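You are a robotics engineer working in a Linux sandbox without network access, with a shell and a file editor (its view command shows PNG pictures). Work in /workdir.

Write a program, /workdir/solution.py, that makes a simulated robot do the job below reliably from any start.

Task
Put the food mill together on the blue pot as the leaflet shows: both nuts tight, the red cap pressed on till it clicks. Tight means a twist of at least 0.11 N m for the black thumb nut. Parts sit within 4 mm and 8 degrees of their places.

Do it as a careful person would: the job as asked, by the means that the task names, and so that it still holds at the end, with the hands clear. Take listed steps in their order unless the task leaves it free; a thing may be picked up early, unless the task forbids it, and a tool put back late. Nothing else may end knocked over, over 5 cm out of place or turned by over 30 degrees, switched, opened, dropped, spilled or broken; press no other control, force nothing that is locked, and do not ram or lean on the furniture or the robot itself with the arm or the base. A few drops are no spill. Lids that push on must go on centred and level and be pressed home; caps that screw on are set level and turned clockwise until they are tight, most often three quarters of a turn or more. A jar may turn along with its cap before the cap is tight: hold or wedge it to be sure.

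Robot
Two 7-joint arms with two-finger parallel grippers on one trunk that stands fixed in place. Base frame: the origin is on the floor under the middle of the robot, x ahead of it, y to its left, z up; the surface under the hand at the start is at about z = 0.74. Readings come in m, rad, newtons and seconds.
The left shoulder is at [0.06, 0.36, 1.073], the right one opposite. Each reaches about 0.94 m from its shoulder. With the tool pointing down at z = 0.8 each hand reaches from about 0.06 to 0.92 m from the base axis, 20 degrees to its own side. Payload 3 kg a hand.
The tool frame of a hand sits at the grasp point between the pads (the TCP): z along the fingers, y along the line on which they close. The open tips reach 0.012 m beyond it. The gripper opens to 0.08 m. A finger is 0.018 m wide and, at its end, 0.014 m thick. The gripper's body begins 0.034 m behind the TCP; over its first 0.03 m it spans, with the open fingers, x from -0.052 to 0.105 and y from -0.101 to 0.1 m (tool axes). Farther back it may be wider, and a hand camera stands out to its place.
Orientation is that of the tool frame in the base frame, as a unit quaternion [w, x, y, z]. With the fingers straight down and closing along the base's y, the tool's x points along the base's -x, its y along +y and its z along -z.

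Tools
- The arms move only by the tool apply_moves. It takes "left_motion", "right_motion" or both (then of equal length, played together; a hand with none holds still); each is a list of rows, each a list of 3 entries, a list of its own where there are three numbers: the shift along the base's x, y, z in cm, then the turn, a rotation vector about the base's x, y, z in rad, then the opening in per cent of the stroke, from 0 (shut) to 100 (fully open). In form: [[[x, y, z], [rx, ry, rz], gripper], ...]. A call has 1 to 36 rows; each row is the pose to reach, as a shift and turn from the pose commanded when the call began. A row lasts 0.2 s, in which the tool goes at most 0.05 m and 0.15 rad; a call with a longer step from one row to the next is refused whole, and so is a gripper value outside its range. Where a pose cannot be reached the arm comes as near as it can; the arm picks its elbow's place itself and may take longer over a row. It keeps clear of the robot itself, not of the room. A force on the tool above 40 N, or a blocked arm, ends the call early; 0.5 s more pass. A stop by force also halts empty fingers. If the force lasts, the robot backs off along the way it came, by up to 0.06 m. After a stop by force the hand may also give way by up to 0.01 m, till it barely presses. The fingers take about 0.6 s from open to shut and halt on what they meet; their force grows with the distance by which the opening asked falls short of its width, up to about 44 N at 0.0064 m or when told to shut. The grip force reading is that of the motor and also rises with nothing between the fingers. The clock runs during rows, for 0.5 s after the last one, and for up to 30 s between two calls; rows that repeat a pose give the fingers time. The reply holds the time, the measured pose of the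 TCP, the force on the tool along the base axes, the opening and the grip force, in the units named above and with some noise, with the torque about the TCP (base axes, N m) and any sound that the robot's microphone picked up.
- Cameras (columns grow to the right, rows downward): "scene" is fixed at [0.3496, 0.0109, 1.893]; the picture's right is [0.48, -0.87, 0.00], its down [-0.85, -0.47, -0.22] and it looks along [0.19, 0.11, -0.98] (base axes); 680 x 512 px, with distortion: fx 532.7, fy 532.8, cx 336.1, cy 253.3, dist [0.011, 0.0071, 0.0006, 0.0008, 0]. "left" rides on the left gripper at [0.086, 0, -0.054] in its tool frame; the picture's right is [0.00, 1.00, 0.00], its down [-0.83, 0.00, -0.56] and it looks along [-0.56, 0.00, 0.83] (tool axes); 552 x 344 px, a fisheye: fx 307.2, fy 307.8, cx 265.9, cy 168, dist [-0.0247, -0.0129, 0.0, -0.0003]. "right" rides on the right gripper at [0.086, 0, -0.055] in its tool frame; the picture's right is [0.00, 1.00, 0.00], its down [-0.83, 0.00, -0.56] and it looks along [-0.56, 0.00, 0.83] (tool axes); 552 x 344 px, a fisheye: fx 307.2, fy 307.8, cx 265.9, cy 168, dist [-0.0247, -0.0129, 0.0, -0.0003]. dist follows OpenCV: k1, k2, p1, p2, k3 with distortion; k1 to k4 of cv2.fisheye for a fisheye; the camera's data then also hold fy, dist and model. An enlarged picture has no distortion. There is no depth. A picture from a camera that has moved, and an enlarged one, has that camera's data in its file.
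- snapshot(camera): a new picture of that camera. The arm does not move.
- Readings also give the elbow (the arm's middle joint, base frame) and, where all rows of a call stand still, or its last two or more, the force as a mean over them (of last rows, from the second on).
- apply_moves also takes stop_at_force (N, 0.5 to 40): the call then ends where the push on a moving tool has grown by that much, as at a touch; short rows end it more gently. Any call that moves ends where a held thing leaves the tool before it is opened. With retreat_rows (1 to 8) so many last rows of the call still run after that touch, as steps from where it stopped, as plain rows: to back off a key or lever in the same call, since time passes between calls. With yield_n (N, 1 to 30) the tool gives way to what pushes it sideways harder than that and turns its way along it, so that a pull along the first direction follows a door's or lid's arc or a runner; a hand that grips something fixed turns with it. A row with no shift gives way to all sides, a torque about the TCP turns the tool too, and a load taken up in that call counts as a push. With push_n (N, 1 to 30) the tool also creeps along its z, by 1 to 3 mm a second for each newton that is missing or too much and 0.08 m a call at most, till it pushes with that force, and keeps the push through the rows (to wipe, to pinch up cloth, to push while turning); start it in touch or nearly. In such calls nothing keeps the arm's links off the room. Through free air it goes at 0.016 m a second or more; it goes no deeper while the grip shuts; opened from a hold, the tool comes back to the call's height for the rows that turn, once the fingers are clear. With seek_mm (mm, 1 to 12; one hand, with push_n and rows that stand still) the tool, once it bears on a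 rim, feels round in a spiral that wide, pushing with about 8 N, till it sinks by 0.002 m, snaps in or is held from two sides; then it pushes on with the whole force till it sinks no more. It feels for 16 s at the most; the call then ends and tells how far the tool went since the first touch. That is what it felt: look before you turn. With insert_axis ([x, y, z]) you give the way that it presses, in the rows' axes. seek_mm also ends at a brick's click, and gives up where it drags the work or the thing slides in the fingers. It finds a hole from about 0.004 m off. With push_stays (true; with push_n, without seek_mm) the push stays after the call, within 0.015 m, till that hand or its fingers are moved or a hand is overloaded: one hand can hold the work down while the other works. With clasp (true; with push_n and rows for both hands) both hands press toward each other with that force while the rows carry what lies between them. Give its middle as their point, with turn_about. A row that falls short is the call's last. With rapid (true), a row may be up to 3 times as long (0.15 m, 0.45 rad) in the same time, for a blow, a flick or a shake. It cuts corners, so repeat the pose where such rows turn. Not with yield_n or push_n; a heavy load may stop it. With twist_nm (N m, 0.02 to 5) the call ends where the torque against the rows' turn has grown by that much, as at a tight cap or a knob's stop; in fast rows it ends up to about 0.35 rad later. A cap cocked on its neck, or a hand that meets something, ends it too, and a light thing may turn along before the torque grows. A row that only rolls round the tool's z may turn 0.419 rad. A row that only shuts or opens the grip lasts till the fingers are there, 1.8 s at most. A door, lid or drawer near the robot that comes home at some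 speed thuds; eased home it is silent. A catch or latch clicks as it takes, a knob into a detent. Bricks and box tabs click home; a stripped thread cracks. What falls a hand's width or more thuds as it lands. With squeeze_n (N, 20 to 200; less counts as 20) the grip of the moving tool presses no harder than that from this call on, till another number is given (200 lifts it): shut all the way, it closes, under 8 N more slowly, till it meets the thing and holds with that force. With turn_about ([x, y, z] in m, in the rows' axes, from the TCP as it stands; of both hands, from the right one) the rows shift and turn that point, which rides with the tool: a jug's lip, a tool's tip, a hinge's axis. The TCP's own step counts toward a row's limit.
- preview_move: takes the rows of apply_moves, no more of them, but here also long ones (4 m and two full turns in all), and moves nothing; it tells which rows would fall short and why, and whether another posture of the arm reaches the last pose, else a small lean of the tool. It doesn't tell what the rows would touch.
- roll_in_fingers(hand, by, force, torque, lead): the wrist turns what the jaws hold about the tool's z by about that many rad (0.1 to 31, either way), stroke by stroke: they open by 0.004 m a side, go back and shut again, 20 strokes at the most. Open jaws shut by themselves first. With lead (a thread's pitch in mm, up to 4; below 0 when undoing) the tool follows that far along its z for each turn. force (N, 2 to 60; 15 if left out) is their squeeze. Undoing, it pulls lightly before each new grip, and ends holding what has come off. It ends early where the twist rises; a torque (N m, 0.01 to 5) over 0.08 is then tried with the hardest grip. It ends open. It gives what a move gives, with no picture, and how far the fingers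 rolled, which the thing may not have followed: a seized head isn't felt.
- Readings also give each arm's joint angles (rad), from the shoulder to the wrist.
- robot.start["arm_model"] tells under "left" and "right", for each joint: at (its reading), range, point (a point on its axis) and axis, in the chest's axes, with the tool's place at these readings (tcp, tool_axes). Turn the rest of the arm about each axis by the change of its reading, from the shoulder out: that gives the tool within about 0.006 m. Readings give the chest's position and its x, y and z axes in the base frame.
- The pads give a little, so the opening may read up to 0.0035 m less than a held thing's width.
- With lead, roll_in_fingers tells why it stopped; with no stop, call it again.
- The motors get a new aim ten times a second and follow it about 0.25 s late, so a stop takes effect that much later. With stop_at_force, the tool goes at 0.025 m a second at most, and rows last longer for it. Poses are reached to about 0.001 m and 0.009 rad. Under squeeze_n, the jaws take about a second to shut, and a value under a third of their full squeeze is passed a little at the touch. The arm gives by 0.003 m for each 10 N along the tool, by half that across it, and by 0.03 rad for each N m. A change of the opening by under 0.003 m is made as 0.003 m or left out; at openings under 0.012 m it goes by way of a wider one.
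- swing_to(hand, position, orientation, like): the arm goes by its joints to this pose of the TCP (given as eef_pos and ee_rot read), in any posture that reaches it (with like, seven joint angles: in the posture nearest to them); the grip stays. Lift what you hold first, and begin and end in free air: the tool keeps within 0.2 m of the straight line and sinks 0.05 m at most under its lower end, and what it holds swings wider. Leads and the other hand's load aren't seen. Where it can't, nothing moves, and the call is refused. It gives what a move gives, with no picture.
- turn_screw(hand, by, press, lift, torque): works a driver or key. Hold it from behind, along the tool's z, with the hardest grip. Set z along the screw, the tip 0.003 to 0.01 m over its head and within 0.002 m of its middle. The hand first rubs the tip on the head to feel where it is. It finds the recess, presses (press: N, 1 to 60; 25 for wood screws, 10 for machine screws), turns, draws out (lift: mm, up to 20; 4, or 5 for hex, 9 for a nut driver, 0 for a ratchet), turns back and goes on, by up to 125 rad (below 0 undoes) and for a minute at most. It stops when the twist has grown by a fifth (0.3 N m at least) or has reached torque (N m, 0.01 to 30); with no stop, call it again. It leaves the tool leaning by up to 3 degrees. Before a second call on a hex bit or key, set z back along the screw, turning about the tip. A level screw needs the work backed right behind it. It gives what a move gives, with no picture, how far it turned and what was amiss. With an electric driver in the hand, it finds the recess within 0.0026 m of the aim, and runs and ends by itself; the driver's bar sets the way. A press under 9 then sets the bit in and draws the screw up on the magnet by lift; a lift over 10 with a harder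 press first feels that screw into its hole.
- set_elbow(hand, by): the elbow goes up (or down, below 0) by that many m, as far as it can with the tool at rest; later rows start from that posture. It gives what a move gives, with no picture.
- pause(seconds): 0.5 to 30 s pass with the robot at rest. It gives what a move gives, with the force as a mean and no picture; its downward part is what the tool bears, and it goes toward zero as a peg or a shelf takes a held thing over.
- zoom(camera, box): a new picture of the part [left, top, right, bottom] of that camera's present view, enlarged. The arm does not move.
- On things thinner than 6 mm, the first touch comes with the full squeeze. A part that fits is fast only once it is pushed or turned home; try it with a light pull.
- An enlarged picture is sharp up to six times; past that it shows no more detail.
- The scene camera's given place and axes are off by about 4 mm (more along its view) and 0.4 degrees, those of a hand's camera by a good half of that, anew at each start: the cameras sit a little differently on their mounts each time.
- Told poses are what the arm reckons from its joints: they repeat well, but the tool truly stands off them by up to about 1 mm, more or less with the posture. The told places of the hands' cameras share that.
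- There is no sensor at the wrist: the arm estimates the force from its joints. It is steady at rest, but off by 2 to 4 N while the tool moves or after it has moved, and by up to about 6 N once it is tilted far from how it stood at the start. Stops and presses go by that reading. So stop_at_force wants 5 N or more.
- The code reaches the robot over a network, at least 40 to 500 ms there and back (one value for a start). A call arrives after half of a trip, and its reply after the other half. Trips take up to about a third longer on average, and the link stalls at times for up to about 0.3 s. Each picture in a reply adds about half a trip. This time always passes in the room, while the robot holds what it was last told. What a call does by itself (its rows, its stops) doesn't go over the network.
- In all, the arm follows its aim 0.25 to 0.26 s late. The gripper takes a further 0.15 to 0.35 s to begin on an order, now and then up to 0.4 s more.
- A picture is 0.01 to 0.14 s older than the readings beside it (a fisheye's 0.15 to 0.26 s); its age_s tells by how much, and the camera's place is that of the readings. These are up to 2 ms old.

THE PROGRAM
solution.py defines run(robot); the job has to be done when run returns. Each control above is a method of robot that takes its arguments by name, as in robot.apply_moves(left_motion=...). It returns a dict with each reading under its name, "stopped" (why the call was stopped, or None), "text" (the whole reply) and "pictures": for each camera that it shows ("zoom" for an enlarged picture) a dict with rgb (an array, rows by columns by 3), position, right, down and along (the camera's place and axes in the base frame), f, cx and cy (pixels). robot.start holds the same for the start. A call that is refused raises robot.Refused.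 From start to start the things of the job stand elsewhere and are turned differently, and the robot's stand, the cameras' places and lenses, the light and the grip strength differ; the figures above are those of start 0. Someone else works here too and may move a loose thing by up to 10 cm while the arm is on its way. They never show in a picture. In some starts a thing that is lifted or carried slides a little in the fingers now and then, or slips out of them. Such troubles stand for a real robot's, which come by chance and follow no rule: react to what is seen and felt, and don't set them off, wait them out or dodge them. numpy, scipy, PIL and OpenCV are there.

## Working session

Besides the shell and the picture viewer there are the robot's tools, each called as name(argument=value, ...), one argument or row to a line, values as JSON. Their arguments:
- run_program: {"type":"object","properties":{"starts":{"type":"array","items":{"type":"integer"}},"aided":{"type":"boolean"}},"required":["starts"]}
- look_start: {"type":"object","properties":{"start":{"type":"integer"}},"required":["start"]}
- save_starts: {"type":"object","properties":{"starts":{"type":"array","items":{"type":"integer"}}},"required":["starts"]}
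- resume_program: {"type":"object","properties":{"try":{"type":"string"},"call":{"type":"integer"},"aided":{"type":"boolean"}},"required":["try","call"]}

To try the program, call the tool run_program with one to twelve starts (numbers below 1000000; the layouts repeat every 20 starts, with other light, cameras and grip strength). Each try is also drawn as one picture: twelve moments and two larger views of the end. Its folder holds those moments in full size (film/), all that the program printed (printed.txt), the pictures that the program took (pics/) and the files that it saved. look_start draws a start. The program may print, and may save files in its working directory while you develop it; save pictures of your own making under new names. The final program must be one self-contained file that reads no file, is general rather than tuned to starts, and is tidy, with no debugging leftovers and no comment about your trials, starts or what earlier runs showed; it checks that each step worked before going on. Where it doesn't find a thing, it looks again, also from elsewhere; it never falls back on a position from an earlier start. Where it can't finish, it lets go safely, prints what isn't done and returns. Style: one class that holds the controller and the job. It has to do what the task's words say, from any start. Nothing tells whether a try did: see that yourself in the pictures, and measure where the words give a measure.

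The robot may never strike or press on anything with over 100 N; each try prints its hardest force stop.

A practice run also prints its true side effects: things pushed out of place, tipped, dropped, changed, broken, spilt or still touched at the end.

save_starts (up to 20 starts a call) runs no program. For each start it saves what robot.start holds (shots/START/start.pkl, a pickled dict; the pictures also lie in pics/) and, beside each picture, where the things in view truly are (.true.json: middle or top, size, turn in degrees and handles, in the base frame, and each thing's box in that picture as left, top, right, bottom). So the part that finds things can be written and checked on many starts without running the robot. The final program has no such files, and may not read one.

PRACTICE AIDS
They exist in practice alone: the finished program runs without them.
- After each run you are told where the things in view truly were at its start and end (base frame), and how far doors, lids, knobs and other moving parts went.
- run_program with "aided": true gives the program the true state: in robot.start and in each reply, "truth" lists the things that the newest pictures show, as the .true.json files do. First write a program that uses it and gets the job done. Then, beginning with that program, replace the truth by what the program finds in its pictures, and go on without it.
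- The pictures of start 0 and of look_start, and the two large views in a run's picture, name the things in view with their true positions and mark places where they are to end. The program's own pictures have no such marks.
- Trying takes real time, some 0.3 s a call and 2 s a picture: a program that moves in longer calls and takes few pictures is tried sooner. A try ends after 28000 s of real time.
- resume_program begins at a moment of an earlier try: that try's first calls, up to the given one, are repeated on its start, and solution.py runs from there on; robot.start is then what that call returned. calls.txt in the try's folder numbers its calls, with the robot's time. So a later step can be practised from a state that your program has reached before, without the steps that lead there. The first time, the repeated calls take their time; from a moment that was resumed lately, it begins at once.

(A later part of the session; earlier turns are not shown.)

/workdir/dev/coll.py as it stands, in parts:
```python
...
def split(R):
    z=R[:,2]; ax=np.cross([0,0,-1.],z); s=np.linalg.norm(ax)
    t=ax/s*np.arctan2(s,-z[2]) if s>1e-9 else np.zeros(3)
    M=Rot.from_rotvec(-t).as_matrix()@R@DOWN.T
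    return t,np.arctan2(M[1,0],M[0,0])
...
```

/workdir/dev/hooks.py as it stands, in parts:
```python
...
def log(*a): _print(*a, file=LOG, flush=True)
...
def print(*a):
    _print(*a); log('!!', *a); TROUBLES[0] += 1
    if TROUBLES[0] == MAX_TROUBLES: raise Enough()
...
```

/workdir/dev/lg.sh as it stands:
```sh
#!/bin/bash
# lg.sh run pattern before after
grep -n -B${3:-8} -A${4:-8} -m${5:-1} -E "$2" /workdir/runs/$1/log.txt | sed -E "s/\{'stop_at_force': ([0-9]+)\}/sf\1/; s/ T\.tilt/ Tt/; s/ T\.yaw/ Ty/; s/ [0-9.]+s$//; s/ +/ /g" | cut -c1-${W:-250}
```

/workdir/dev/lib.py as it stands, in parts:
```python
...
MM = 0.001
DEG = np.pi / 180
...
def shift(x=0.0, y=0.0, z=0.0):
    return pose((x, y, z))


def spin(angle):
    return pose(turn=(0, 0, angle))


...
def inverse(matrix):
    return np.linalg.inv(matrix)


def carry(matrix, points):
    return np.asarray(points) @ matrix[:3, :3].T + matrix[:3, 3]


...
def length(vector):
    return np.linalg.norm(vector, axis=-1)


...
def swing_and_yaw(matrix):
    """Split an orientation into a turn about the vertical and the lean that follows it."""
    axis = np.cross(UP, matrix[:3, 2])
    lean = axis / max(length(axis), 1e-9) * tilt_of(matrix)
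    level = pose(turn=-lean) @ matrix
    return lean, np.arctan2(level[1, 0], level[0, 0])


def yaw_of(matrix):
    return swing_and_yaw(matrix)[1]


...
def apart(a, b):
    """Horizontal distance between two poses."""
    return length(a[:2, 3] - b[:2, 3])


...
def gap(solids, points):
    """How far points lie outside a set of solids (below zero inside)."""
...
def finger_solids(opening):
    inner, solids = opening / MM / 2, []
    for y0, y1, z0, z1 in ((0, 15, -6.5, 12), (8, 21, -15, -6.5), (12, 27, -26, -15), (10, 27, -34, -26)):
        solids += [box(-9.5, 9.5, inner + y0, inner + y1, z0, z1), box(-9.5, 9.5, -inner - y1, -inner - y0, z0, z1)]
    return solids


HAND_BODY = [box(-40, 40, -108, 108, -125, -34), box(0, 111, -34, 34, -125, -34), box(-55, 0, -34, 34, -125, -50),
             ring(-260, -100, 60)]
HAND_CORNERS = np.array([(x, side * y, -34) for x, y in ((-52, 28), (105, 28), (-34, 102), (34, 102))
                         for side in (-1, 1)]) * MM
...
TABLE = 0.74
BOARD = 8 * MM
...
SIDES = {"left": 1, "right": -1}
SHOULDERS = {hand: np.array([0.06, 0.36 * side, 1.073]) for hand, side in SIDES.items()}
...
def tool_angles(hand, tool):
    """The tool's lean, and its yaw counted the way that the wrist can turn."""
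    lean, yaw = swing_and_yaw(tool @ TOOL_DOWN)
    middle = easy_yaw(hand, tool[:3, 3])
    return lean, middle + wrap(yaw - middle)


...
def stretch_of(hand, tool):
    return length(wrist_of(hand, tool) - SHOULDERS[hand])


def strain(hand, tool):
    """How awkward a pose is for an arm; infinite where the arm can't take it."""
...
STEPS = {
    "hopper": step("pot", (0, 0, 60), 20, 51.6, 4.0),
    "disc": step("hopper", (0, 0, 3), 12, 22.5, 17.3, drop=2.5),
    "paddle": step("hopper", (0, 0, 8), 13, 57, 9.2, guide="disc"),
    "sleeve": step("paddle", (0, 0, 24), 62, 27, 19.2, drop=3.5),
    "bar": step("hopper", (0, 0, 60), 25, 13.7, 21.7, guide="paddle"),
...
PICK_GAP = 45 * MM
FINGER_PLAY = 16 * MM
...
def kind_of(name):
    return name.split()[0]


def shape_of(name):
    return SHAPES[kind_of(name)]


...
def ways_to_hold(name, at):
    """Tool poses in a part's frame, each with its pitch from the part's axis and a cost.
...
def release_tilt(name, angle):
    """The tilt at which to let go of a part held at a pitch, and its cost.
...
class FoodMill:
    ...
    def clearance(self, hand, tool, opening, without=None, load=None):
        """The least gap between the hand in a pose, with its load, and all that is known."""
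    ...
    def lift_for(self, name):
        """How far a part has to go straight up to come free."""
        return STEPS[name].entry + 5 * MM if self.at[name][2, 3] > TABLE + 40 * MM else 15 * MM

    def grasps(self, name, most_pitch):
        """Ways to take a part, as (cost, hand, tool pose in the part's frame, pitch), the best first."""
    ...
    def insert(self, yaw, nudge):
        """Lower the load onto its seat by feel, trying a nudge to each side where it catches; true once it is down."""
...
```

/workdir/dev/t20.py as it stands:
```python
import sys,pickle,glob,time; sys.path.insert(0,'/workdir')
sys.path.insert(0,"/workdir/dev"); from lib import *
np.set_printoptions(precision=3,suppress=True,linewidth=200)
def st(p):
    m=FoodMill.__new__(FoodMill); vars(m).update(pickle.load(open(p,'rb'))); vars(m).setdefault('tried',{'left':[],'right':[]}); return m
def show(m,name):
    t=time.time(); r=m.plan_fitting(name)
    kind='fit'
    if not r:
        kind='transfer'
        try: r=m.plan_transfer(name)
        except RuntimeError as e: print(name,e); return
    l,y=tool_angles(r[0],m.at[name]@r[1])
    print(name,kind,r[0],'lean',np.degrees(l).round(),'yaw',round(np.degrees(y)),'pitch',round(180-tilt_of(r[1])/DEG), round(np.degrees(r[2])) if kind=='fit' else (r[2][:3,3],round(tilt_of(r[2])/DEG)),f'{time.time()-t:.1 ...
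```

```bash
cd /workdir && ls runs/030_start71/state* && cat > /tmp/a.py <<'E'
import sys; sys.path.insert(0,'/workdir/dev')
from t20 import *
from collections import Counter
m=st('/workdir/runs/030_start71/state_265_install.pkl')
print({k:(v[:3,3].round(3).tolist(),round(yaw_of(v)/DEG)) for k,v in m.at.items()})
name='paddle'; at=m.at[name]; print(np.degrees(swing_and_yaw(at)[0]))
g=m.grasps(name,np.pi); print(len(g))
for c,h,gr,a in g[:10]: print(round(c,2),h,np.degrees(a),np.degrees(tool_angles(h,at@gr)[0]).round(),round(np.degrees(tool_angles(h,at@gr)[1])), release_tilt(name,a))
part=shape_of(name); opening=STEPS[name].width+FINGER_PLAY
why=Counter()
for grasp,angle,extra in ways_to_hold(name,at):
    tool=at@grasp
    if carry(tool, HAND_CORNERS)[:, 2].min() < TABLE + BOARD + 1.5 * MM: why['table']+=1; continue
    if gap(HAND_BODY + finger_solids(opening), carry(inverse(grasp), part.cloud)).min() < MM: why['self']+=1; continue
    hover = tool @ shift(z=-PICK_GAP)
    for hand in SIDES:
        s=max(strain(hand,tool),strain(hand,hover))
        if not np.isfinite(s):
            why[hand+' strain']+=1
            if hand=='left' and stretch_of(hand,tool)<0.72: print('   near',round(np.degrees(angle)),np.degrees(tool_angles(hand,tool)[0]).round(),round(np.degrees(tool_angles(hand,tool)[1])),round(stretch_of(hand,tool),3), round(m.clearance(hand,tool,opening,without=name),4))
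            continue
        stations = [tool, shift(z=m.lift_for(name)) @ tool] + [shift(z=rise) @ hover for rise in (0, 0.05, 0.1)]
        print(hand,round(np.degrees(angle)),np.degrees(tool_angles(hand,tool)[0]).round(),round(np.degrees(tool_angles(hand,tool)[1])),round(stretch_of(hand,tool),3),[round(m.clearance(hand,s,opening,without=name),4) for s in stations])
print(why)
E
python3 /tmp/a.py
```

```text
runs/030_start71/state_102_insert.pkl
runs/030_start71/state_110_install.pkl
runs/030_start71/state_120_line_up.pkl
runs/030_start71/state_126_install.pkl
runs/030_start71/state_184_install.pkl
runs/030_start71/state_233_install.pkl
runs/030_start71/state_241_install.pkl
runs/030_start71/state_249_install.pkl
runs/030_start71/state_257_install.pkl
runs/030_start71/state_265_install.pkl
runs/030_start71/state_40_install.pkl
runs/030_start71/state_50_line_up.pkl
runs/030_start71/state_58_insert.pkl
runs/030_start71/state_67_install.pkl
runs/030_start71/state_94_line_up.pkl
{'pot': ([0.749, 0.263, 0.74], 0), 'hopper': ([0.749, 0.263, 0.8], 67), 'disc': ([0.749, 0.262, 0.803], 45), 'leaflet': ([0.946, 0.218, 0.74], 7), 'bar': ([0.556, 0.514, 0.748], 81), 'crank': ([0.704, -0.128, 0.748], 94), 'cap': ([0.616, -0.21, 0.744], 0), 'nut 1': ([0.534, 0.142, 0.744], 0), 'nut 2': ([0.588, 0.06, 0.744], 0), 'paddle': ([0.84, 0.116, 0.739], 144), 'sleeve': ([0.702, 0.118, 0.74], 0), 'bush': ([0.798, -0.038, 0.748], 0)}
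[ 0.793 11.679 -0.   ]
0
   near -22 [ -1. -10.   0.] -4 0.713 -0.0112
left -28 [ -1. -16.   0.] -4 0.697 [np.float64(-0.0157), np.float64(-0.0136), np.float64(0.0005), np.float64(0.0171), np.float64(0.0514)]
left -35 [ -2. -23.   0.] -4 0.68 [np.float64(-0.0211), np.float64(-0.0179), np.float64(-0.0051), np.float64(0.0102), np.float64(0.0339)]
left -50 [ -3. -38.   0.] -4 0.656 [np.float64(-0.0327), np.float64(-0.0276), np.float64(-0.0184), np.float64(-0.0044), np.float64(0.0129)]
   near -22 [  5. -10.   0.] 11 0.72 -0.0161
left -28 [  6. -16.   0.] 10 0.704 [np.float64(-0.0188), np.float64(-0.0179), np.float64(0.0036), np.float64(0.032), np.float64(0.0556)]
left -35 [  7. -23.   0.] 10 0.689 [np.float64(-0.0212), np.float64(-0.0205), np.float64(-0.0024), np.float64(0.0294), np.float64(0.0445)]
left -50 [ 10. -38.   0.] 10 0.665 [np.float64(-0.0263), np.float64(-0.025), np.float64(-0.0159), np.float64(0.0205), np.float64(0.0298)]
   near -28 [ 13. -14.   0.] 25 0.718 -0.0112
left -35 [ 16. -20.   0.] 24 0.704 [np.float64(-0.0112), np.float64(-0.0128), np.float64(0.0015), np.float64(0.0402), np.float64(0.0592)]
left -50 [ 22. -34.   0.] 23 0.682 [np.float64(-0.0112), np.float64(-0.0128), np.float64(-0.0032), np.float64(0.0236), np.float64(0.054)]
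   near 50 [-48.  -1.   0.] 106 0.719 -0.0274
   near 65 [-62.  -6.   0.] 108 0.712 -0.0544
   near 35 [-30.  -5.   0.] -241 0.708 -0.007
   near 50 [-43. -13.   0.] -239 0.688 -0.0259
   near 65 [-56. -21.   0.] -238 0.677 -0.0374
   near 22 [-16.  -3.   0.] -227 0.719 0.0127
   near 28 [-20.  -7.   0.] -227 0.704 0.005
   near 35 [-25. -12.   0.] -226 0.69 -0.006
   near 50 [-36. -23.   0.] -225 0.667 -0.0185
   near 65 [-46. -34.   0.] -224 0.655 -0.0422
   near 22 [-11.  -7.   0.] -213 0.71 0.0092
   near 28 [-15. -12.   0.] -212 0.694 0.0015
   near 35 [-18. -18.   0.] -212 0.678 -0.0063
   near 50 [-26. -31.   0.] -211 0.655 -0.0209
   near 65 [-33. -44.   0.] -210 0.648 -0.038
   near 22 [-6. -9.  0.] -198 0.707 0.0012
left 28 [ -8. -15.   0.] -198 0.69 [np.float64(-0.0073), np.float64(-0.0031), np.float64(-0.0048), np.float64(0.0373), np.float64(0.0561)]
left 35 [-10. -22.   0.] -198 0.674 [np.float64(-0.0164), np.float64(-0.011), np.float64(-0.0103), np.float64(0.0292), np.float64(0.0559)]
left 50 [-15. -36.   0.] -198 0.652 [np.float64(-0.032), np.float64(-0.028), np.float64(-0.0229), np.float64(0.013), np.float64(0.0486)]
   near 65 [-19. -50.   0.] -197 0.649 -0.0432
   near 22 [ -1. -10.   0.] -184 0.709 -0.0146
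left 28 [ -1. -16.   0.] -184 0.692 [np.float64(-0.0184), np.float64(-0.0165), np.float64(-0.0006), np.float64(0.0365), np.float64(0.0513)]
left 35 [ -2. -23.   0.] -184 0.676 [np.float64(-0.0242), np.float64(-0.0211), np.float64(-0.0063), np.float64(0.0311), np.float64(0.0504)]
left 50 [ -3. -38.   0.] -184 0.653 [np.float64(-0.0353), np.float64(-0.0303), np.float64(-0.0206), np.float64(0.0156), np.float64(0.0486)]
   near 65 [ -4. -53.   0.] -184 0.648 -0.0362
   near 22 [  5. -10.   0.] -169 0.716 -0.018
left 28 [  6. -16.   0.] -170 0.701 [np.float64(-0.0204), np.float64(-0.0195), np.float64(0.0024), np.float64(0.0401), np.float64(0.0544)]
left 35 [  7. -23.   0.] -170 0.685 [np.float64(-0.0226), np.float64(-0.022), np.float64(-0.004), np.float64(0.0338), np.float64(0.0514)]
left 50 [ 10. -38.   0.] -170 0.662 [np.float64(-0.0271), np.float64(-0.0264), np.float64(-0.0178), np.float64(0.0181), np.float64(0.0514)]
   near 65 [ 12. -52.   0.] -171 0.651 -0.0272
   near 28 [ 13. -14.   0.] -155 0.715 -0.0112
left 35 [ 16. -20.   0.] -156 0.701 [np.float64(-0.0112), np.float64(-0.0128), np.float64(0.0004), np.float64(0.0378), np.float64(0.0592)]
left 50 [ 22. -34.   0.] -157 0.68 [np.float64(-0.0112), np.float64(-0.0128), np.float64(-0.0032), np.float64(0.0186), np.float64(0.0505)]
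   near 65 [ 27. -48.   0.] -157 0.669 -0.0111
   near 50 [ 32. -27.   0.] -143 0.709 -0.0052
   near 65 [ 41. -40.   0.] -144 0.7 -0.0017
   near -35 [-30.  -5.   0.] -61 0.711 -0.0324
   near -28 [-20.  -7.   0.] -47 0.708 -0.0326
left -35 [-25. -12.   0.] -46 0.693 [np.float64(-0.0325), np.float64(-0.0339), np.float64(-0.0231), np.float64(0.0144), np.float64(0.0378)]
   near -22 [-11.  -7.   0.] -33 0.715 -0.0262
left -28 [-15. -12.   0.] -32 0.699 [np.float64(-0.0304), np.float64(-0.0281), np.float64(-0.0175), np.float64(0.0207), np.float64(0.0488)]
left -35 [-18. -18.   0.] -32 0.682 [np.float64(-0.029), np.float64(-0.0335), np.float64(-0.0276), np.float64(0.0099), np.float64(0.033)]
left -50 [-26. -31.   0.] -31 0.658 [np.float64(-0.0313), np.float64(-0.0287), np.float64(-0.034), np.float64(-0.0158), np.float64(0.0147)]
   near -22 [-6. -9.  0.] -18 0.712 -0.0106
left -28 [ -8. -15.   0.] -18 0.695 [np.float64(-0.0132), np.float64(-0.0112), np.float64(-0.0132), np.float64(0.0233), np.float64(0.0477)]
left -35 [-10. -22.   0.] -18 0.678 [np.float64(-0.0143), np.float64(-0.0135), np.float64(-0.0152), np.float64(0.01), np.float64(0.0331)]
left -50 [-15. -36.   0.] -18 0.654 [np.float64(-0.0312), np.float64(-0.024), np.float64(-0.0326), np.float64(-0.0151), np.float64(0.0161)]
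Counter({'right strain': 254, 'left strain': 228, 'table': 58})
```

```bash
cd /workdir && grep -h -B3 "slipped out" runs/0[23]*_start*/log.txt | grep -E "STOP|pick|line_up|set_down" | cut -c1-170 | head -50
```

```text
set_down #69 t=109.5 cpu=17
    #71 t=114.3 r [ 621.3 -118.   777.9] w 0.0 F [0.7, -1.2, 0.3] M [0.24, 0.17, 0.18] {'stop_at_force': 6} STOP stopped in row 7 (right hand): the held thing left the to
line_up #71 t=112.8 cpu=16 0.785 J [[-0.12, -0.511, -0.569], [0.028, 0.698, 0.01]]
    #72 t=114.5 r [ 681.1 -313.2  910.4] w 0.0 F [-0.3, 2.3, 0.3] M [-0.24, -0.12, -0.06]  STOP stopped in row 4 (right hand): the held thing left the tool; the commanded
    #337 t=852.7 r [ 532.5 -254.   794.2] w 0.0 F [-0.7, 0.8, -1.0] M [-0.05, 0.05, -0.03]  STOP stopped in row 4 (right hand): the held thing left the tool; the commande
    #194 t=307.6 l [439.8 561.9 790.6] w 0.0 F [-0.9, 0.1, -0.5] M [-0.02, 0.06, 0.0]  STOP stopped in row 4 (left hand): the held thing left the tool; the commanded pose
line_up #130 t=211.0 cpu=24 0.785 J [[0.827, 1.103, 0.326], [-0.145, -0.501, -0.55]]
    #131 t=213.3 l [ 574.9 -127.8  906.4] w 0.0 F [1.4, 0.7, -1.3] M [-0.03, -0.01, -0.06]  heard: thud | STOP stopped in row 7 (left hand): the held thing left the tool;
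line_up #404 t=1010.9 cpu=81 2.365 J [[-0.489, -0.438, -0.23], [0.546, 0.901, 0.14]]
    #405 t=1012.2 r [666.7  54.8 938.2] w 0.0 F [-1.4, -0.1, 0.2] M [0.12, -0.18, 0.0]  STOP stopped in row 4 (right hand): the held thing left the tool; the commanded po
    #78 t=121.8 r [ 607.8 -226.4  799.8] w 0.0 F [0.6, 1.6, -1.5] M [-0.19, -0.03, -0.14]  STOP stopped in row 4 (right hand): the held thing left the tool; the commanded
set_down #72 t=109.8 cpu=17
    #73 t=111.0 r [ 693.2 -175.4  870.6] w 0.0 F [1.2, -0.4, -1.0] M [0.16, -0.04, 0.04]  STOP stopped in row 4 (right hand): the held thing left the tool; the commanded 
    #475 t=1031.6 l [641.1 -99.  793.2] w 0.0 F [0.6, 0.4, -0.9] M [-0.09, 0.22, 0.05]  STOP stopped in row 4 (left hand): the held thing left the tool; the commanded pos
    #77 t=123.9 r [ 819.2 -163.9  816.1] w 0.0 F [-1.7, -1.0, -0.7] M [0.16, -0.07, -0.06]  STOP stopped in row 6 (right hand): the held thing left the tool; the commande
    #203 t=351.1 r [335.7 245.5 798.9] w 0.0 F [3.2, 0.2, -0.2] M [0.13, 0.36, -0.05]  STOP stopped in row 5 (right hand): the held thing left the tool; the commanded pos
line_up #120 t=226.1 cpu=31 1.166 J [[0.22, 0.995, 0.267], [-0.077, -0.527, -0.609]]
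    #121 t=227.8 l [790.7 113.4 923.4] w 0.0 F [-0.9, -1.9, 2.0] M [0.3, -0.1, -0.07]  heard: thud | STOP stopped in row 5 (left hand): the held thing left the tool; the 
set_down #177 t=327.0 cpu=46
    #178 t=328.8 l [785.6 108.8 951. ] w 0.0 F [-2.2, -2.3, 0.6] M [0.03, 0.11, -0.09]  STOP stopped in row 5 (left hand): the held thing left the tool; the commanded pos
```

```bash
cd /workdir && cat > dev/t40.py <<'E'
# Monte Carlo: displaced parts, share without any grasp
import sys; sys.path.insert(0,'/workdir/dev')
from t20 import *
import re
from multiprocessing import Pool
def cases():
    out=[]; seen=set()
    for run in ('030','026','024','023'):
        for d in sorted(glob.glob(f'/workdir/runs/{run}_start*')):
            s=int(d.split('start')[1])%20
            if s in seen or 'together' not in open(d+'/log.txt').read(): continue
            seen.add(s); done=set()
            for l in open(d+'/log.txt'):
                g=re.match(r'install #(\d+) t=\S+ cpu=\d+ (.*?) J',l)
                if g and g[2] not in done:
                    done.add(g[2]); out.append((s,g[2],f'{d}/state_{g[1]}_install.pkl'))
    return out
def samples(case,n=6):
    s,name,path=case; rng=np.random.default_rng(s*100+len(name)+ord(name[-1])); m=st(path)
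    if name not in m.at: return
    base=m.at[name]; pot=m.at['pot'][:2,3]; part=shape_of(name)
    others=np.vstack([carry(a,shape_of(o).cloud) for o,a in m.at.items() if o!=name])
    k=0
    for _ in range(200):
        if k==n: break
        d=pot-base[:2,3]; d=d/length(d)
        off=d*rng.uniform(0,.1)+rng.normal(size=2)*.035 if k%2 else (lambda a:np.array([np.cos(a),np.sin(a)])*rng.uniform(.04,.1))(rng.uniform(0,7))
        at=shift(*base[:2,3]+off)@spin(rng.uniform(0,7) if k%2 else rng.normal()*.2)@shift(*-base[:2,3])@base
        if gap(part.solids,carry(inverse(at),others)).min()<(1 if k%2 else 12)*MM or length(at[:2,3]-pot)<.085: continue
        k+=1; m.at[name]=at; yield m,('slip' if k%2==0 else 'move')
def job(case):
    r=[]; name=case[1]
    for m,how in samples(case):
        t=time.time(); g=[x for x in m.grasps(name,np.pi) if np.isfinite(release_tilt(name,x[3])[1])]
        at=m.at[name]
        r.append((case[0],name,how,len(g),at[:2,3].round(3).tolist(),round(1000*apart(at,m.at['pot'])),round(min(length(at[:2,3]-SHOULDERS[h][:2]) for h in SIDES),3),round(time.time()-t,1)))
    return r
if __name__=='__main__':
    cs=[c for c in cases() if len(sys.argv)<2 or kind_of(c[1]) in sys.argv[1:]]; print(len(cs))
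    with Pool(2) as p: R=[x for r in p.map(job,cs,chunksize=1) for x in r]
    for name in STEPS:
        for how in ('move','slip'):
            r=[x for x in R if x[1]==name and x[2]==how]
            if r: print(name,how,sum(x[3]==0 for x in r),'/',len(r),'tmax',max(x[-1] for x in r),[(x[0],x[5],float(x[6])) for x in r if x[3]==0])
E
export OMP_NUM_THREADS=1 OPENBLAS_NUM_THREADS=1; time python3 dev/t40.py
```

```text
180
Still running in the background as job /tmp/bash_jobs.1000/b2a9abce3187 (pid 7765).
```

```bash
ps aux | grep t40 | head; cat /tmp/bash_jobs.1000/b2a9abce3187/stdout; uptime
```

```text
agent     7990  0.0  0.0   4320  2616 ?        S    13:59   0:00 grep t40
180
 13:59:01 up  6:47,  0 users,  load average: 2.02, 2.01, 1.71
```

```bash
cat /tmp/bash_jobs.1000/b2a9abce3187/stdout /tmp/bash_jobs.1000/b2a9abce3187/stderr
```

```text
180
hopper move 0 / 60 tmax 0.4 []
hopper slip 0 / 60 tmax 0.4 []
disc move 0 / 60 tmax 2.6 []
disc slip 0 / 60 tmax 2.8 []
paddle move 0 / 60 tmax 5.0 []
paddle slip 1 / 60 tmax 5.8 [(11, 146, 0.788)]
sleeve move 6 / 60 tmax 11.5 [(2, 104, 0.551), (5, 98, 0.524), (5, 109, 0.534), (19, 130, 0.626), (11, 125, 0.714), (11, 116, 0.739)]
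sleeve slip 12 / 60 tmax 10.9 [(0, 101, 0.486), (2, 100, 0.548), (2, 105, 0.48), (5, 108, 0.512), (10, 93, 0.521), (10, 88, 0.519), (14, 244, 0.792), (19, 88, 0.618), (19, 98, 0.577), (11, 118, 0.719), (11, 95, 0.664), (8, 105, 0.494)]
bar move 1 / 60 tmax 2.3 [(16, 108, 0.425)]
bar slip 1 / 60 tmax 2.6 [(9, 104, 0.583)]
nut 1 move 10 / 60 tmax 9.9 [(5, 129, 0.604), (5, 139, 0.581), (5, 120, 0.58), (10, 112, 0.492), (14, 108, 0.473), (17, 99, 0.555), (16, 150, 0.661), (18, 125, 0.674), (8, 98, 0.547), (9, 107, 0.551)]
nut 1 slip 14 / 60 tmax 9.1 [(3, 104, 0.54), (5, 117, 0.619), (7, 118, 0.498), (7, 126, 0.474), (10, 110, 0.494), (17, 91, 0.565), (13, 122, 0.533), (13, 127, 0.579), (15, 108, 0.732), (15, 117, 0.759), (15, 88, 0.726), (18, 128, 0.643), (8, 94, 0.49), (9, 103, 0.519)]
nut 2 move 1 / 60 tmax 10.0 [(8, 139, 0.596)]
nut 2 slip 6 / 60 tmax 9.4 [(7, 96, 0.442), (7, 111, 0.398), (14, 104, 0.468), (17, 99, 0.567), (17, 103, 0.554), (8, 118, 0.624)]
crank move 0 / 60 tmax 0.3 []
crank slip 12 / 60 tmax 0.4 [(1, 148, 0.626), (1, 170, 0.676), (2, 145, 0.61), (3, 222, 0.547), (7, 250, 0.535), (12, 106, 0.532), (12, 135, 0.599), (14, 212, 0.548), (14, 153, 0.557), (14, 209, 0.511), (17, 149, 0.638), (8, 210, 0.637)]
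cap move 0 / 60 tmax 8.8 []
cap slip 1 / 60 tmax 9.9 [(0, 113, 0.546)]

real	21m11.363s
user	39m3.579s
sys	2m45.303s
```

```bash
cd /workdir && cat > dev/t41.py <<'E'
# the person's moves: truth at first fit vs truth when picked
import sys; sys.path.insert(0,'/workdir/dev')
from t20 import *
import re,os
for d in sorted(glob.glob('/workdir/runs/0[23]*_start*')):
    if not os.path.exists(d+'/log.txt') or '029' in d: continue
    L=open(d+'/log.txt').read().split('\n')
    sv=[(i,eval(l[l.index('{'):l.rindex('}')+1])) for i,l in enumerate(L) if "{'" in l and "'pot': [" in l]
    for (i,a),(j,b) in zip(sv,sv[1:]):
        slip=any('slipped' in l for l in L[i:j])
        for k in a:
            if k in b and k not in('leaflet','bush') and b[k][2]<775 and length(np.subtract(a[k],b[k])[:2])>12 and not (k.startswith('nut') and any(length(np.subtract(a[o],b[k])[:2])<8 for o in a if o.startswith('nut'))):
                down=any(l.startswith('set_down') for l in L[i:j])
                nn=min((length(np.subtract(b[k],v)[:2]),o) for o,v in b.items() if o not in(k,'leaflet') )
                print(d[14:],k,'slip' if slip else '','down' if down else '',round(length(np.subtract(a[k],b[k])[:2])),'pot',round(length(np.subtract(a[k],a['pot'])[:2])),'->',round(length(np.subtract(b[k],b['pot'])[:2])),'nearest',round(nn[0]),nn[1])
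E
python3 dev/t41.py
```

```text
023_start0 paddle  down 362 pot 145 -> 221 nearest 142 bar
023_start11 disc slip down 222 pot 530 -> 406 nearest 84 crank
023_start5 nut 2  down 74 pot 341 -> 278 nearest 263 crank
023_start8 nut 1  down 72 pot 143 -> 146 nearest 112 cap
024_start13 nut 2 slip down 80 pot 172 -> 243 nearest 240 hopper
024_start14 sleeve   75 pot 320 -> 252 nearest 179 bush
024_start15 nut 2   233 pot 342 -> 121 nearest 121 sleeve
024_start17 nut 2   87 pot 144 -> 206 nearest 206 hopper
024_start18 sleeve slip  138 pot 442 -> 305 nearest 133 nut 1
024_start9 bar slip down 109 pot 183 -> 260 nearest 259 paddle
026_start16 crank  down 80 pot 343 -> 401 nearest 56 cap
026_start19 sleeve   52 pot 151 -> 191 nearest 40 nut 1
026_start31 paddle  down 371 pot 234 -> 210 nearest 140 nut 2
026_start8 disc  down 209 pot 437 -> 315 nearest 109 crank
030_start61 sleeve slip down 97 pot 189 -> 141 nearest 141 disc
030_start65 cap  down 76 pot 251 -> 303 nearest 48 bush
030_start66 nut 2  down 262 pot 440 -> 341 nearest 122 bush
030_start71 paddle slip down 67 pot 234 -> 167 nearest 103 sleeve
030_start71 paddle slip down 35 pot 167 -> 173 nearest 136 sleeve
030_start72 cap   63 pot 559 -> 622 nearest 415 bush
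030_start77 cap   86 pot 410 -> 344 nearest 138 bush
```

```bash
cd /workdir && for d in runs/030_start* runs/026_start*; do echo $d $(grep -E "fit.* cap " $d/log.txt | tail -1 | sed -E 's/ +/ /g' | cut -c1-170); done; W=200 dev/lg.sh 030_start66 "nut 2 is no longer" 42 12
```

```text
runs/030_start60 fit134 #429 cap q=0.71 at [600.8 142.6 883.8] moved [0.1 0.2 0.3] tilt 1.0 yaw 30.2 err [0.6 0.7 1.8] T.tilt 1 T.yaw -34.0 0.3s
runs/030_start61 fit172 #497 cap q=0.99 at [645.5 169.7 883.5] moved [-0. -0. 0.] tilt 2.0 yaw -15.2 err [-0.4 -0.6 0.5] T.tilt 2 T.yaw 95.0 0.3s
runs/030_start62 fit148 #406 cap q=0.98 at [562.8 66.6 883.2] moved [-0. -0. -0.1] tilt 1.0 yaw 44.9 err [-0.1 0.5 1.2] T.tilt 1 T.yaw -59.0 0.3s
runs/030_start63 fit133 #422 cap q=0.97 at [594. 44.2 882. ] moved [-0.1 -0.2 0.2] tilt 0.9 yaw 30.0 err [-1. 0.3 0. ] T.tilt 0 T.yaw -72.0 0.3s
runs/030_start65 fit159 #495 cap q=0.71 at [674.1 264.5 882. ] moved [ 0.1 -0. 0.1] tilt 0.7 yaw -15.1 err [ 0.2 -1.5 -0. ] T.tilt 1 T.yaw -59.0 0.3s
runs/030_start66 fit183 #507 cap q=0.97 at [566. 157.5 883.4] moved [ 0. 0. -0.1] tilt 2.0 yaw 44.8 err [-0.7 -0.7 -0.6] T.tilt 2 T.yaw 96.0 0.3s
runs/030_start67 fit148 #463 cap q=0.84 at [524. 163.8 882.7] moved [-0. 0. -0.] tilt 0.8 yaw 0.2 err [-0. -0.1 0.7] T.tilt 1 T.yaw -132.0 0.3s
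runs/030_start70 fit129 #409 cap q=0.91 at [603.2 100.9 882.7] moved [ 0. -0. -0.] tilt 0.6 yaw 30.0 err [0.3 0.8 0.7] T.tilt 1 T.yaw 178.0 0.3s
runs/030_start71
runs/030_start72 fit156 #484 cap q=0.95 at [576. 252.5 883.3] moved [-0.1 0.1 0.3] tilt 0.8 yaw 14.5 err [0.1 0.5 1.3] T.tilt 1 T.yaw 168.0 0.3s
runs/030_start74 fit139 #424 cap q=0.97 at [585.7 184.7 883. ] moved [0. 0. 0.1] tilt 1.6 yaw 44.9 err [-0.1 -0.5 1. ] T.tilt 1 T.yaw 138.0 0.3s
runs/030_start77 fit178 #457 cap q=0.92 at [662.8 102.9 882.6] moved [-0. 0. -0.] tilt 1.5 yaw 45.0 err [-0.1 -0.2 0.6] T.tilt 1 T.yaw -139.0 0.3s
runs/026_start13 fit167 #479 cap q=0.65 at [661.4 221.5 882.7] moved [-0. 0. -0.2] tilt 1.6 yaw -29.7 err [-0.4 0.3 -0.3] T.tilt 2 T.yaw 17.0 0.2s
runs/026_start15 fit171 #487 cap q=0.80 at [669.5 114. 882.8] moved [ 0. -0. -0.] tilt 1.2 yaw -60.0 err [ 0.4 0.1 -0.2] T.tilt 2 T.yaw -104.0 0.2s
runs/026_start16 fit180 #482 cap q=0.74 at [560.5 237.9 884.4] moved [-0. -0. -0.] tilt 1.3 yaw 29.6 err [0.7 0.8 0.4] T.tilt 1 T.yaw 118.0 0.2s
runs/026_start17 fit174 #399 cap q=0.96 at [663.3 102.4 883.9] moved [-0.1 -0. -0. ] tilt 1.6 yaw 59.9 err [ 0.5 0.3 -0.1] T.tilt 2 T.yaw -119.0 0.2s
runs/026_start18 fit177 #427 cap q=0.97 at [690.5 88.1 881.8] moved [-0. -0. 0.] tilt 0.2 yaw 60.0 err [-0.5 0.1 -0.2] T.tilt 1 T.yaw 79.0 0.2s
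runs/026_start19 fit200 #478 cap q=0.87 at [649. 100. 884.1] moved [-0. 0. 0.] tilt 1.0 yaw 60.0 err [0.2 1. 0.1] T.tilt 1 T.yaw -87.0 0.2s
runs/026_start26 fit175 #456 cap q=0.93 at [567. 158.7 883.6] moved [0. 0. 0.] tilt 1.5 yaw 44.7 err [ 0.2 -0.4 -0.4] T.tilt 1 T.yaw 95.0 0.2s
runs/026_start31 fit235 #581 cap q=0.51 at [751.7 261.8 883.4] moved [ 0. -0. -0.] tilt 1.2 yaw -0.0 err [-0.1 -1.2 -0.6] T.tilt 1 T.yaw -158.0 0.2s
runs/026_start34 fit157 #406 cap q=0.79 at [584.5 185.6 882.5] moved [-0.1 0. -0. ] tilt 1.6 yaw 45.0 err [-0.3 0.4 -0.5] T.tilt 2 T.yaw 138.0 0.2s
runs/026_start4 fit161 #422 cap q=0.93 at [615.2 183.2 882.7] moved [-0. 0.1 -0. ] tilt 1.8 yaw 44.7 err [ 0.4 0. -0.3] T.tilt 2 T.yaw -75.0 0.2s
runs/026_start8 fit174 #487 cap q=0.80 at [626.8 223.3 883.2] moved [-0. 0. -0.] tilt 1.4 yaw 30.2 err [-1. 1.2 1.2] T.tilt 1 T.yaw 131.0 0.2s
runs/026_start9 fit162 #464 cap q=0.99 at [665.4 233.7 883.2] moved [-0. 0. -0.] tilt 1.5 yaw 30.1 err [-0.3 0.6 1.2] T.tilt 1 T.yaw -6.0 0.2s
169- fit96 #278 bar on hopper q=0.99 at [564.7 159.9 860.2] moved [-0.2 -0.4 0. ] tilt 1.0 yaw 51.9 
170- fit97 #282 nut q=0.69 at [625.4 237.4 868. ] moved [ 0.6 0.3 -0.1] tilt 0.5 yaw 19.5 err [-0.6 -0.7 0. ] Tt 0 Ty 19.0
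171- fit98 #284 nut q=0.73 at [625.3 237.4 867.8] moved [-0.1 -0.1 -0.2] tilt 0.6 yaw 19.5 err [-0.6 -0.7 -0.2] Tt 0 Ty 19.0
172-install #284 t=644.8 cpu=71 nut 2 J [[-0.309, 0.354, 0.534], [-0.175, -0.492, -0.52]]
173- fit99 #289 nut q=0.48 at [ 306.4 -196.9 740.3] moved [ 0.4 -0.9 -3.7] tilt 3.8 yaw -1.8 err [-1.3 0.6 -3.7] Tt 90 Ty -87.0
174- fit100 #289 nut q=0.52 at [ 307.1 -196.1 739.9] moved [ 1.1 -0.1 -4.1] tilt 8.5 yaw -7.6 err [-1.1 0.8 -4.2] Tt 90 Ty -87.0
175- fit101 #289 nut q=0.50 at [ 308. -197.5 761.4] moved [ 2. -1.5 1.4] tilt 172.3 yaw 25.8 err [-1. 0.2 1.4] Tt 90 Ty -87.0
176- fit102 #289 nut q=0.62 at [ 308.3 -197.6 748.4] moved [10.3 -1.6 -6.6] tilt 64.8 yaw -12.0 err [ 7.5 0.4 -0.2] Tt 90 Ty -87.0
177- fit103 #289 nut q=0.52 at [ 304.6 -205.8 752.8] moved [ 4.3 -4.2 -2.2] tilt 112.4 yaw 81.6 err [-0.8 -0.9 -2.2] Tt 90 Ty -87.0
178- fit104 #289 nut q=0.47 at [ 304.1 -206. 753.9] moved [-1.9 -2. -1.1] tilt 108.1 yaw 66.2 err [-1.2 -0.9 -0.6] Tt 90 Ty -87.0
179- fit105 #289 nut q=0.50 at [ 313.9 -203.4 746.5] moved [ 2.2 -1.7 -8.5] tilt 64.6 yaw 136.8 err [-0. -1.2 -2.1] Tt 90 Ty -87.0
180- fit106 #289 nut q=0.88 at [ 316.4 -197.3 750.9] moved [ 2.4 -1.3 -4.1] tilt 90.0 yaw 167.8 err [ 0.4 0.3 -1.1] Tt 90 Ty -87.0
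181- fit107 #289 nut q=0.60 at [ 315.7 -194.7 746.4] moved [ 4.1 -4.4 -8.6] tilt 65.8 yaw -155.0 err [ 0.8 1.1 -2.3] Tt 90 Ty -87.0
182- fit108 #289 nut q=0.54 at [ 307. -185.8 752. ] moved [ 1. 2.2 -3. ] tilt 98.4 yaw -74.7 err [-0.5 4.3 -1.1] Tt 90 Ty -87.0
183- fit109 #289 nut q=0.45 at [ 296.6 -195. 753.6] moved [-3.8 -4.6 -1.4] tilt 86.0 yaw -29.7 err [-4. 0.2 2.2] Tt 90 Ty -87.0
184-plan_fitting #289 t=657.4 cpu=76 nut 2
185-plan_transfer #289 t=657.4 cpu=76 nut 2
186- -> right pitch/yaw at pick [ 0.1 -1. 0. ] 3 goal (array([ 380. , -220. , 751.2]), 90)
187-pick #289 t=657.4 cpu=78 nut 2 right
188- fit110 #291 nut q=0.67 at [ 316.9 -197.4 750.6] moved [ 0.5 -0.1 -0.3] tilt 89.9 yaw 168.1 err [ 0.9 0.2 -1.4] Tt 90 Ty -87.0
189- #293 t=672.7 r [ 307.8 -197.5 754.7] w 0.0385 F [-0.6, 1.8, 2.0] M [-0.23, -0.25, 0.21] sf8 
190-set_down #295 t=676.0 cpu=78
191- #297 t=683.9 r [ 377. -228.1 762.1] w 0.0226 F [0.2, 0.6, 4.1] M [-0.2, -0.15, 0.03] sf6 STOP stopped in row 15 (right hand): the force on the tool changed by as much as was 
192-release #297 t=683.9 cpu=78
193- fit111 #304 nut q=0.87 at [ 379. -219.6 759.7] moved [-0.9 -0.3 1.6] tilt 90.1 yaw -119.2 err [-0. 0.6 -0.4] Tt 90 Ty -15.0
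194-plan_fitting #304 t=697.8 cpu=78 nut 2
195-plan_transfer #304 t=697.8 cpu=78 nut 2
196- -> right pitch/yaw at pick [21.4 -5.6 0. ] 75 goal (array([ 480. , -200. , 743.9]), 30)
197-pick #304 t=697.8 cpu=79 nut 2 right
198- fit112 #306 nut q=0.83 at [ 379.1 -219.4 759. ] moved [ 0.2 0.3 -0.7] tilt 90.3 yaw -119.9 err [ 0.1 0.9 -1.1] Tt 90 Ty -15.0
199- #308 t=707.5 r [ 376.4 -229.8 762.7] w 0.0386 F [-1.2, -1.7, 4.7] M [-0.28, -0.24, 0.2] sf8 
200-set_down #310 t=710.8 cpu=80
201- #312 t=718.7 r [ 478.1 -200.1 763.4] w 0.0228 F [1.8, 1.8, 0.0] M [-0.15, 0.01, 0.25] sf6 STOP stopped in row 16 (right hand): the force on the tool changed by as much as was 
202-release #312 t=718.7 cpu=80
203- #316 t=731.8 r [ 359.7 -629.7 1059.9] w 0.0588 F [-0.1, 1.0, 2.0] M [-0.18, -0.06, -0.1] {'hand': 'right', 'position': [0.36, -0.63, 1.06], 'orientation': [0.0, 0.0, 1.0, 0.0], 'like': [-0.73, -0
204- fit113 #320 nut q=0.51 at [ 485.4 -198.6 749.1] moved [ 5.4 0.8 -2.9] tilt 27.5 yaw 179.7 err [-1.2 0.6 0.2] Tt 0 Ty -59.0
205- fit114 #320 nut q=0.81 at [ 482.4 -199.9 747.7] moved [6.2 0.5 3.7] tilt 1.2 yaw 1.3 err [-0.5 0.1 -0.3] Tt 0 Ty -59.0
206- fit115 #320 nut q=0.64 at [ 483. -199.9 767.8] moved [6.8 0.5 7.8] tilt 179.1 yaw -124.9 err [-0.1 0.2 3.8] Tt 0 Ty -59.0
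207-plan_fitting #320 t=739.1 cpu=81 nut 2
208- -> left pitch/yaw at pick [0. 0. 0.] -89 goal 15
209-pick #320 t=739.1 cpu=83 nut 2 left
210- fit116 #324 nut q=0.00 at [ 485.3 -195.8 745.7] moved [ 3. 4.1 -2.1] tilt 0.1 yaw 1.3 err [-83.7 -12.8 -2.3] Tt 0 Ty -56.0
211:!! nut 2: the nut 2 is no longer where it was
212-recover #324 t=752.8 cpu=84
213-find_mill #324 t=752.8 cpu=84
214- fit117 #328 bar on hopper q=0.99 at [564.7 159.6 860.3] moved [ 0.1 -0.3 0.1] tilt 0.9 yaw 51.8 
215-install #328 t=759.9 cpu=84 nut 2 J [[-0.227, 0.115, 0.644], [-0.935, -0.435, 0.19]]
216- fit118 #333 nut q=0.04 at [ 481.2 -203.9 752.3] moved [-1.1 -3.9 4.5] tilt 1.0 yaw 14.0 err [-87.7 -21. 4.3] Tt 0 Ty -56.0
217- fit119 #333 nut q=0.04 at [ 486. -208.5 751.3] moved [ 3.6 -8.6 7.3] tilt 4.4 yaw 2.2 err [-83.6 -25.8 3.3] Tt 0 Ty -56.0
218- fit120 #333 nut q=0.02 at [ 492. -206.7 766.8] moved [ 9.6 -6.7 6.8] tilt 175.4 yaw 32.3 err [-77.7 -23.8 2.8] Tt 0 Ty -56.0
219- fit121 #333 nut q=0.05 at [ 483.8 -206.1 742.8] moved [ 9.4 -6.1 -12.2] tilt 62.4 yaw 14.3 err [-78.5 -20.7 -9.5] Tt 0 Ty -56.0
220- fit122 #333 nut q=0.04 at [ 482.2 -205.9 745.5] moved [ 5.5 -0.3 -9.5] tilt 63.0 yaw 24.7 err [-80.1 -20.5 -6.8] Tt 0 Ty -56.0
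221- fit123 #333 nut q=0.03 at [ 490.6 -214.5 760.4] moved [ 8.2 -6.5 5.4] tilt 65.3 yaw 111.1 err [-81.8 -25. 7.8] Tt 0 Ty -56.0
222- fit124 #333 nut q=0.04 at [ 492. -210.1 757.6] moved [ 3.9 -4.5 2.6] tilt 65.3 yaw 119.9 err [-81.8 -21.7 4.9] Tt 0 Ty -56.0
223- fit125 #333 nut q=0.06 at [ 496.4 -204.8 753.8] moved [ 6.1 -4.9 -1.2] tilt 117.0 yaw -153.4 err [-79.2 -24.4 -5.9] Tt 0 Ty -56.0
```

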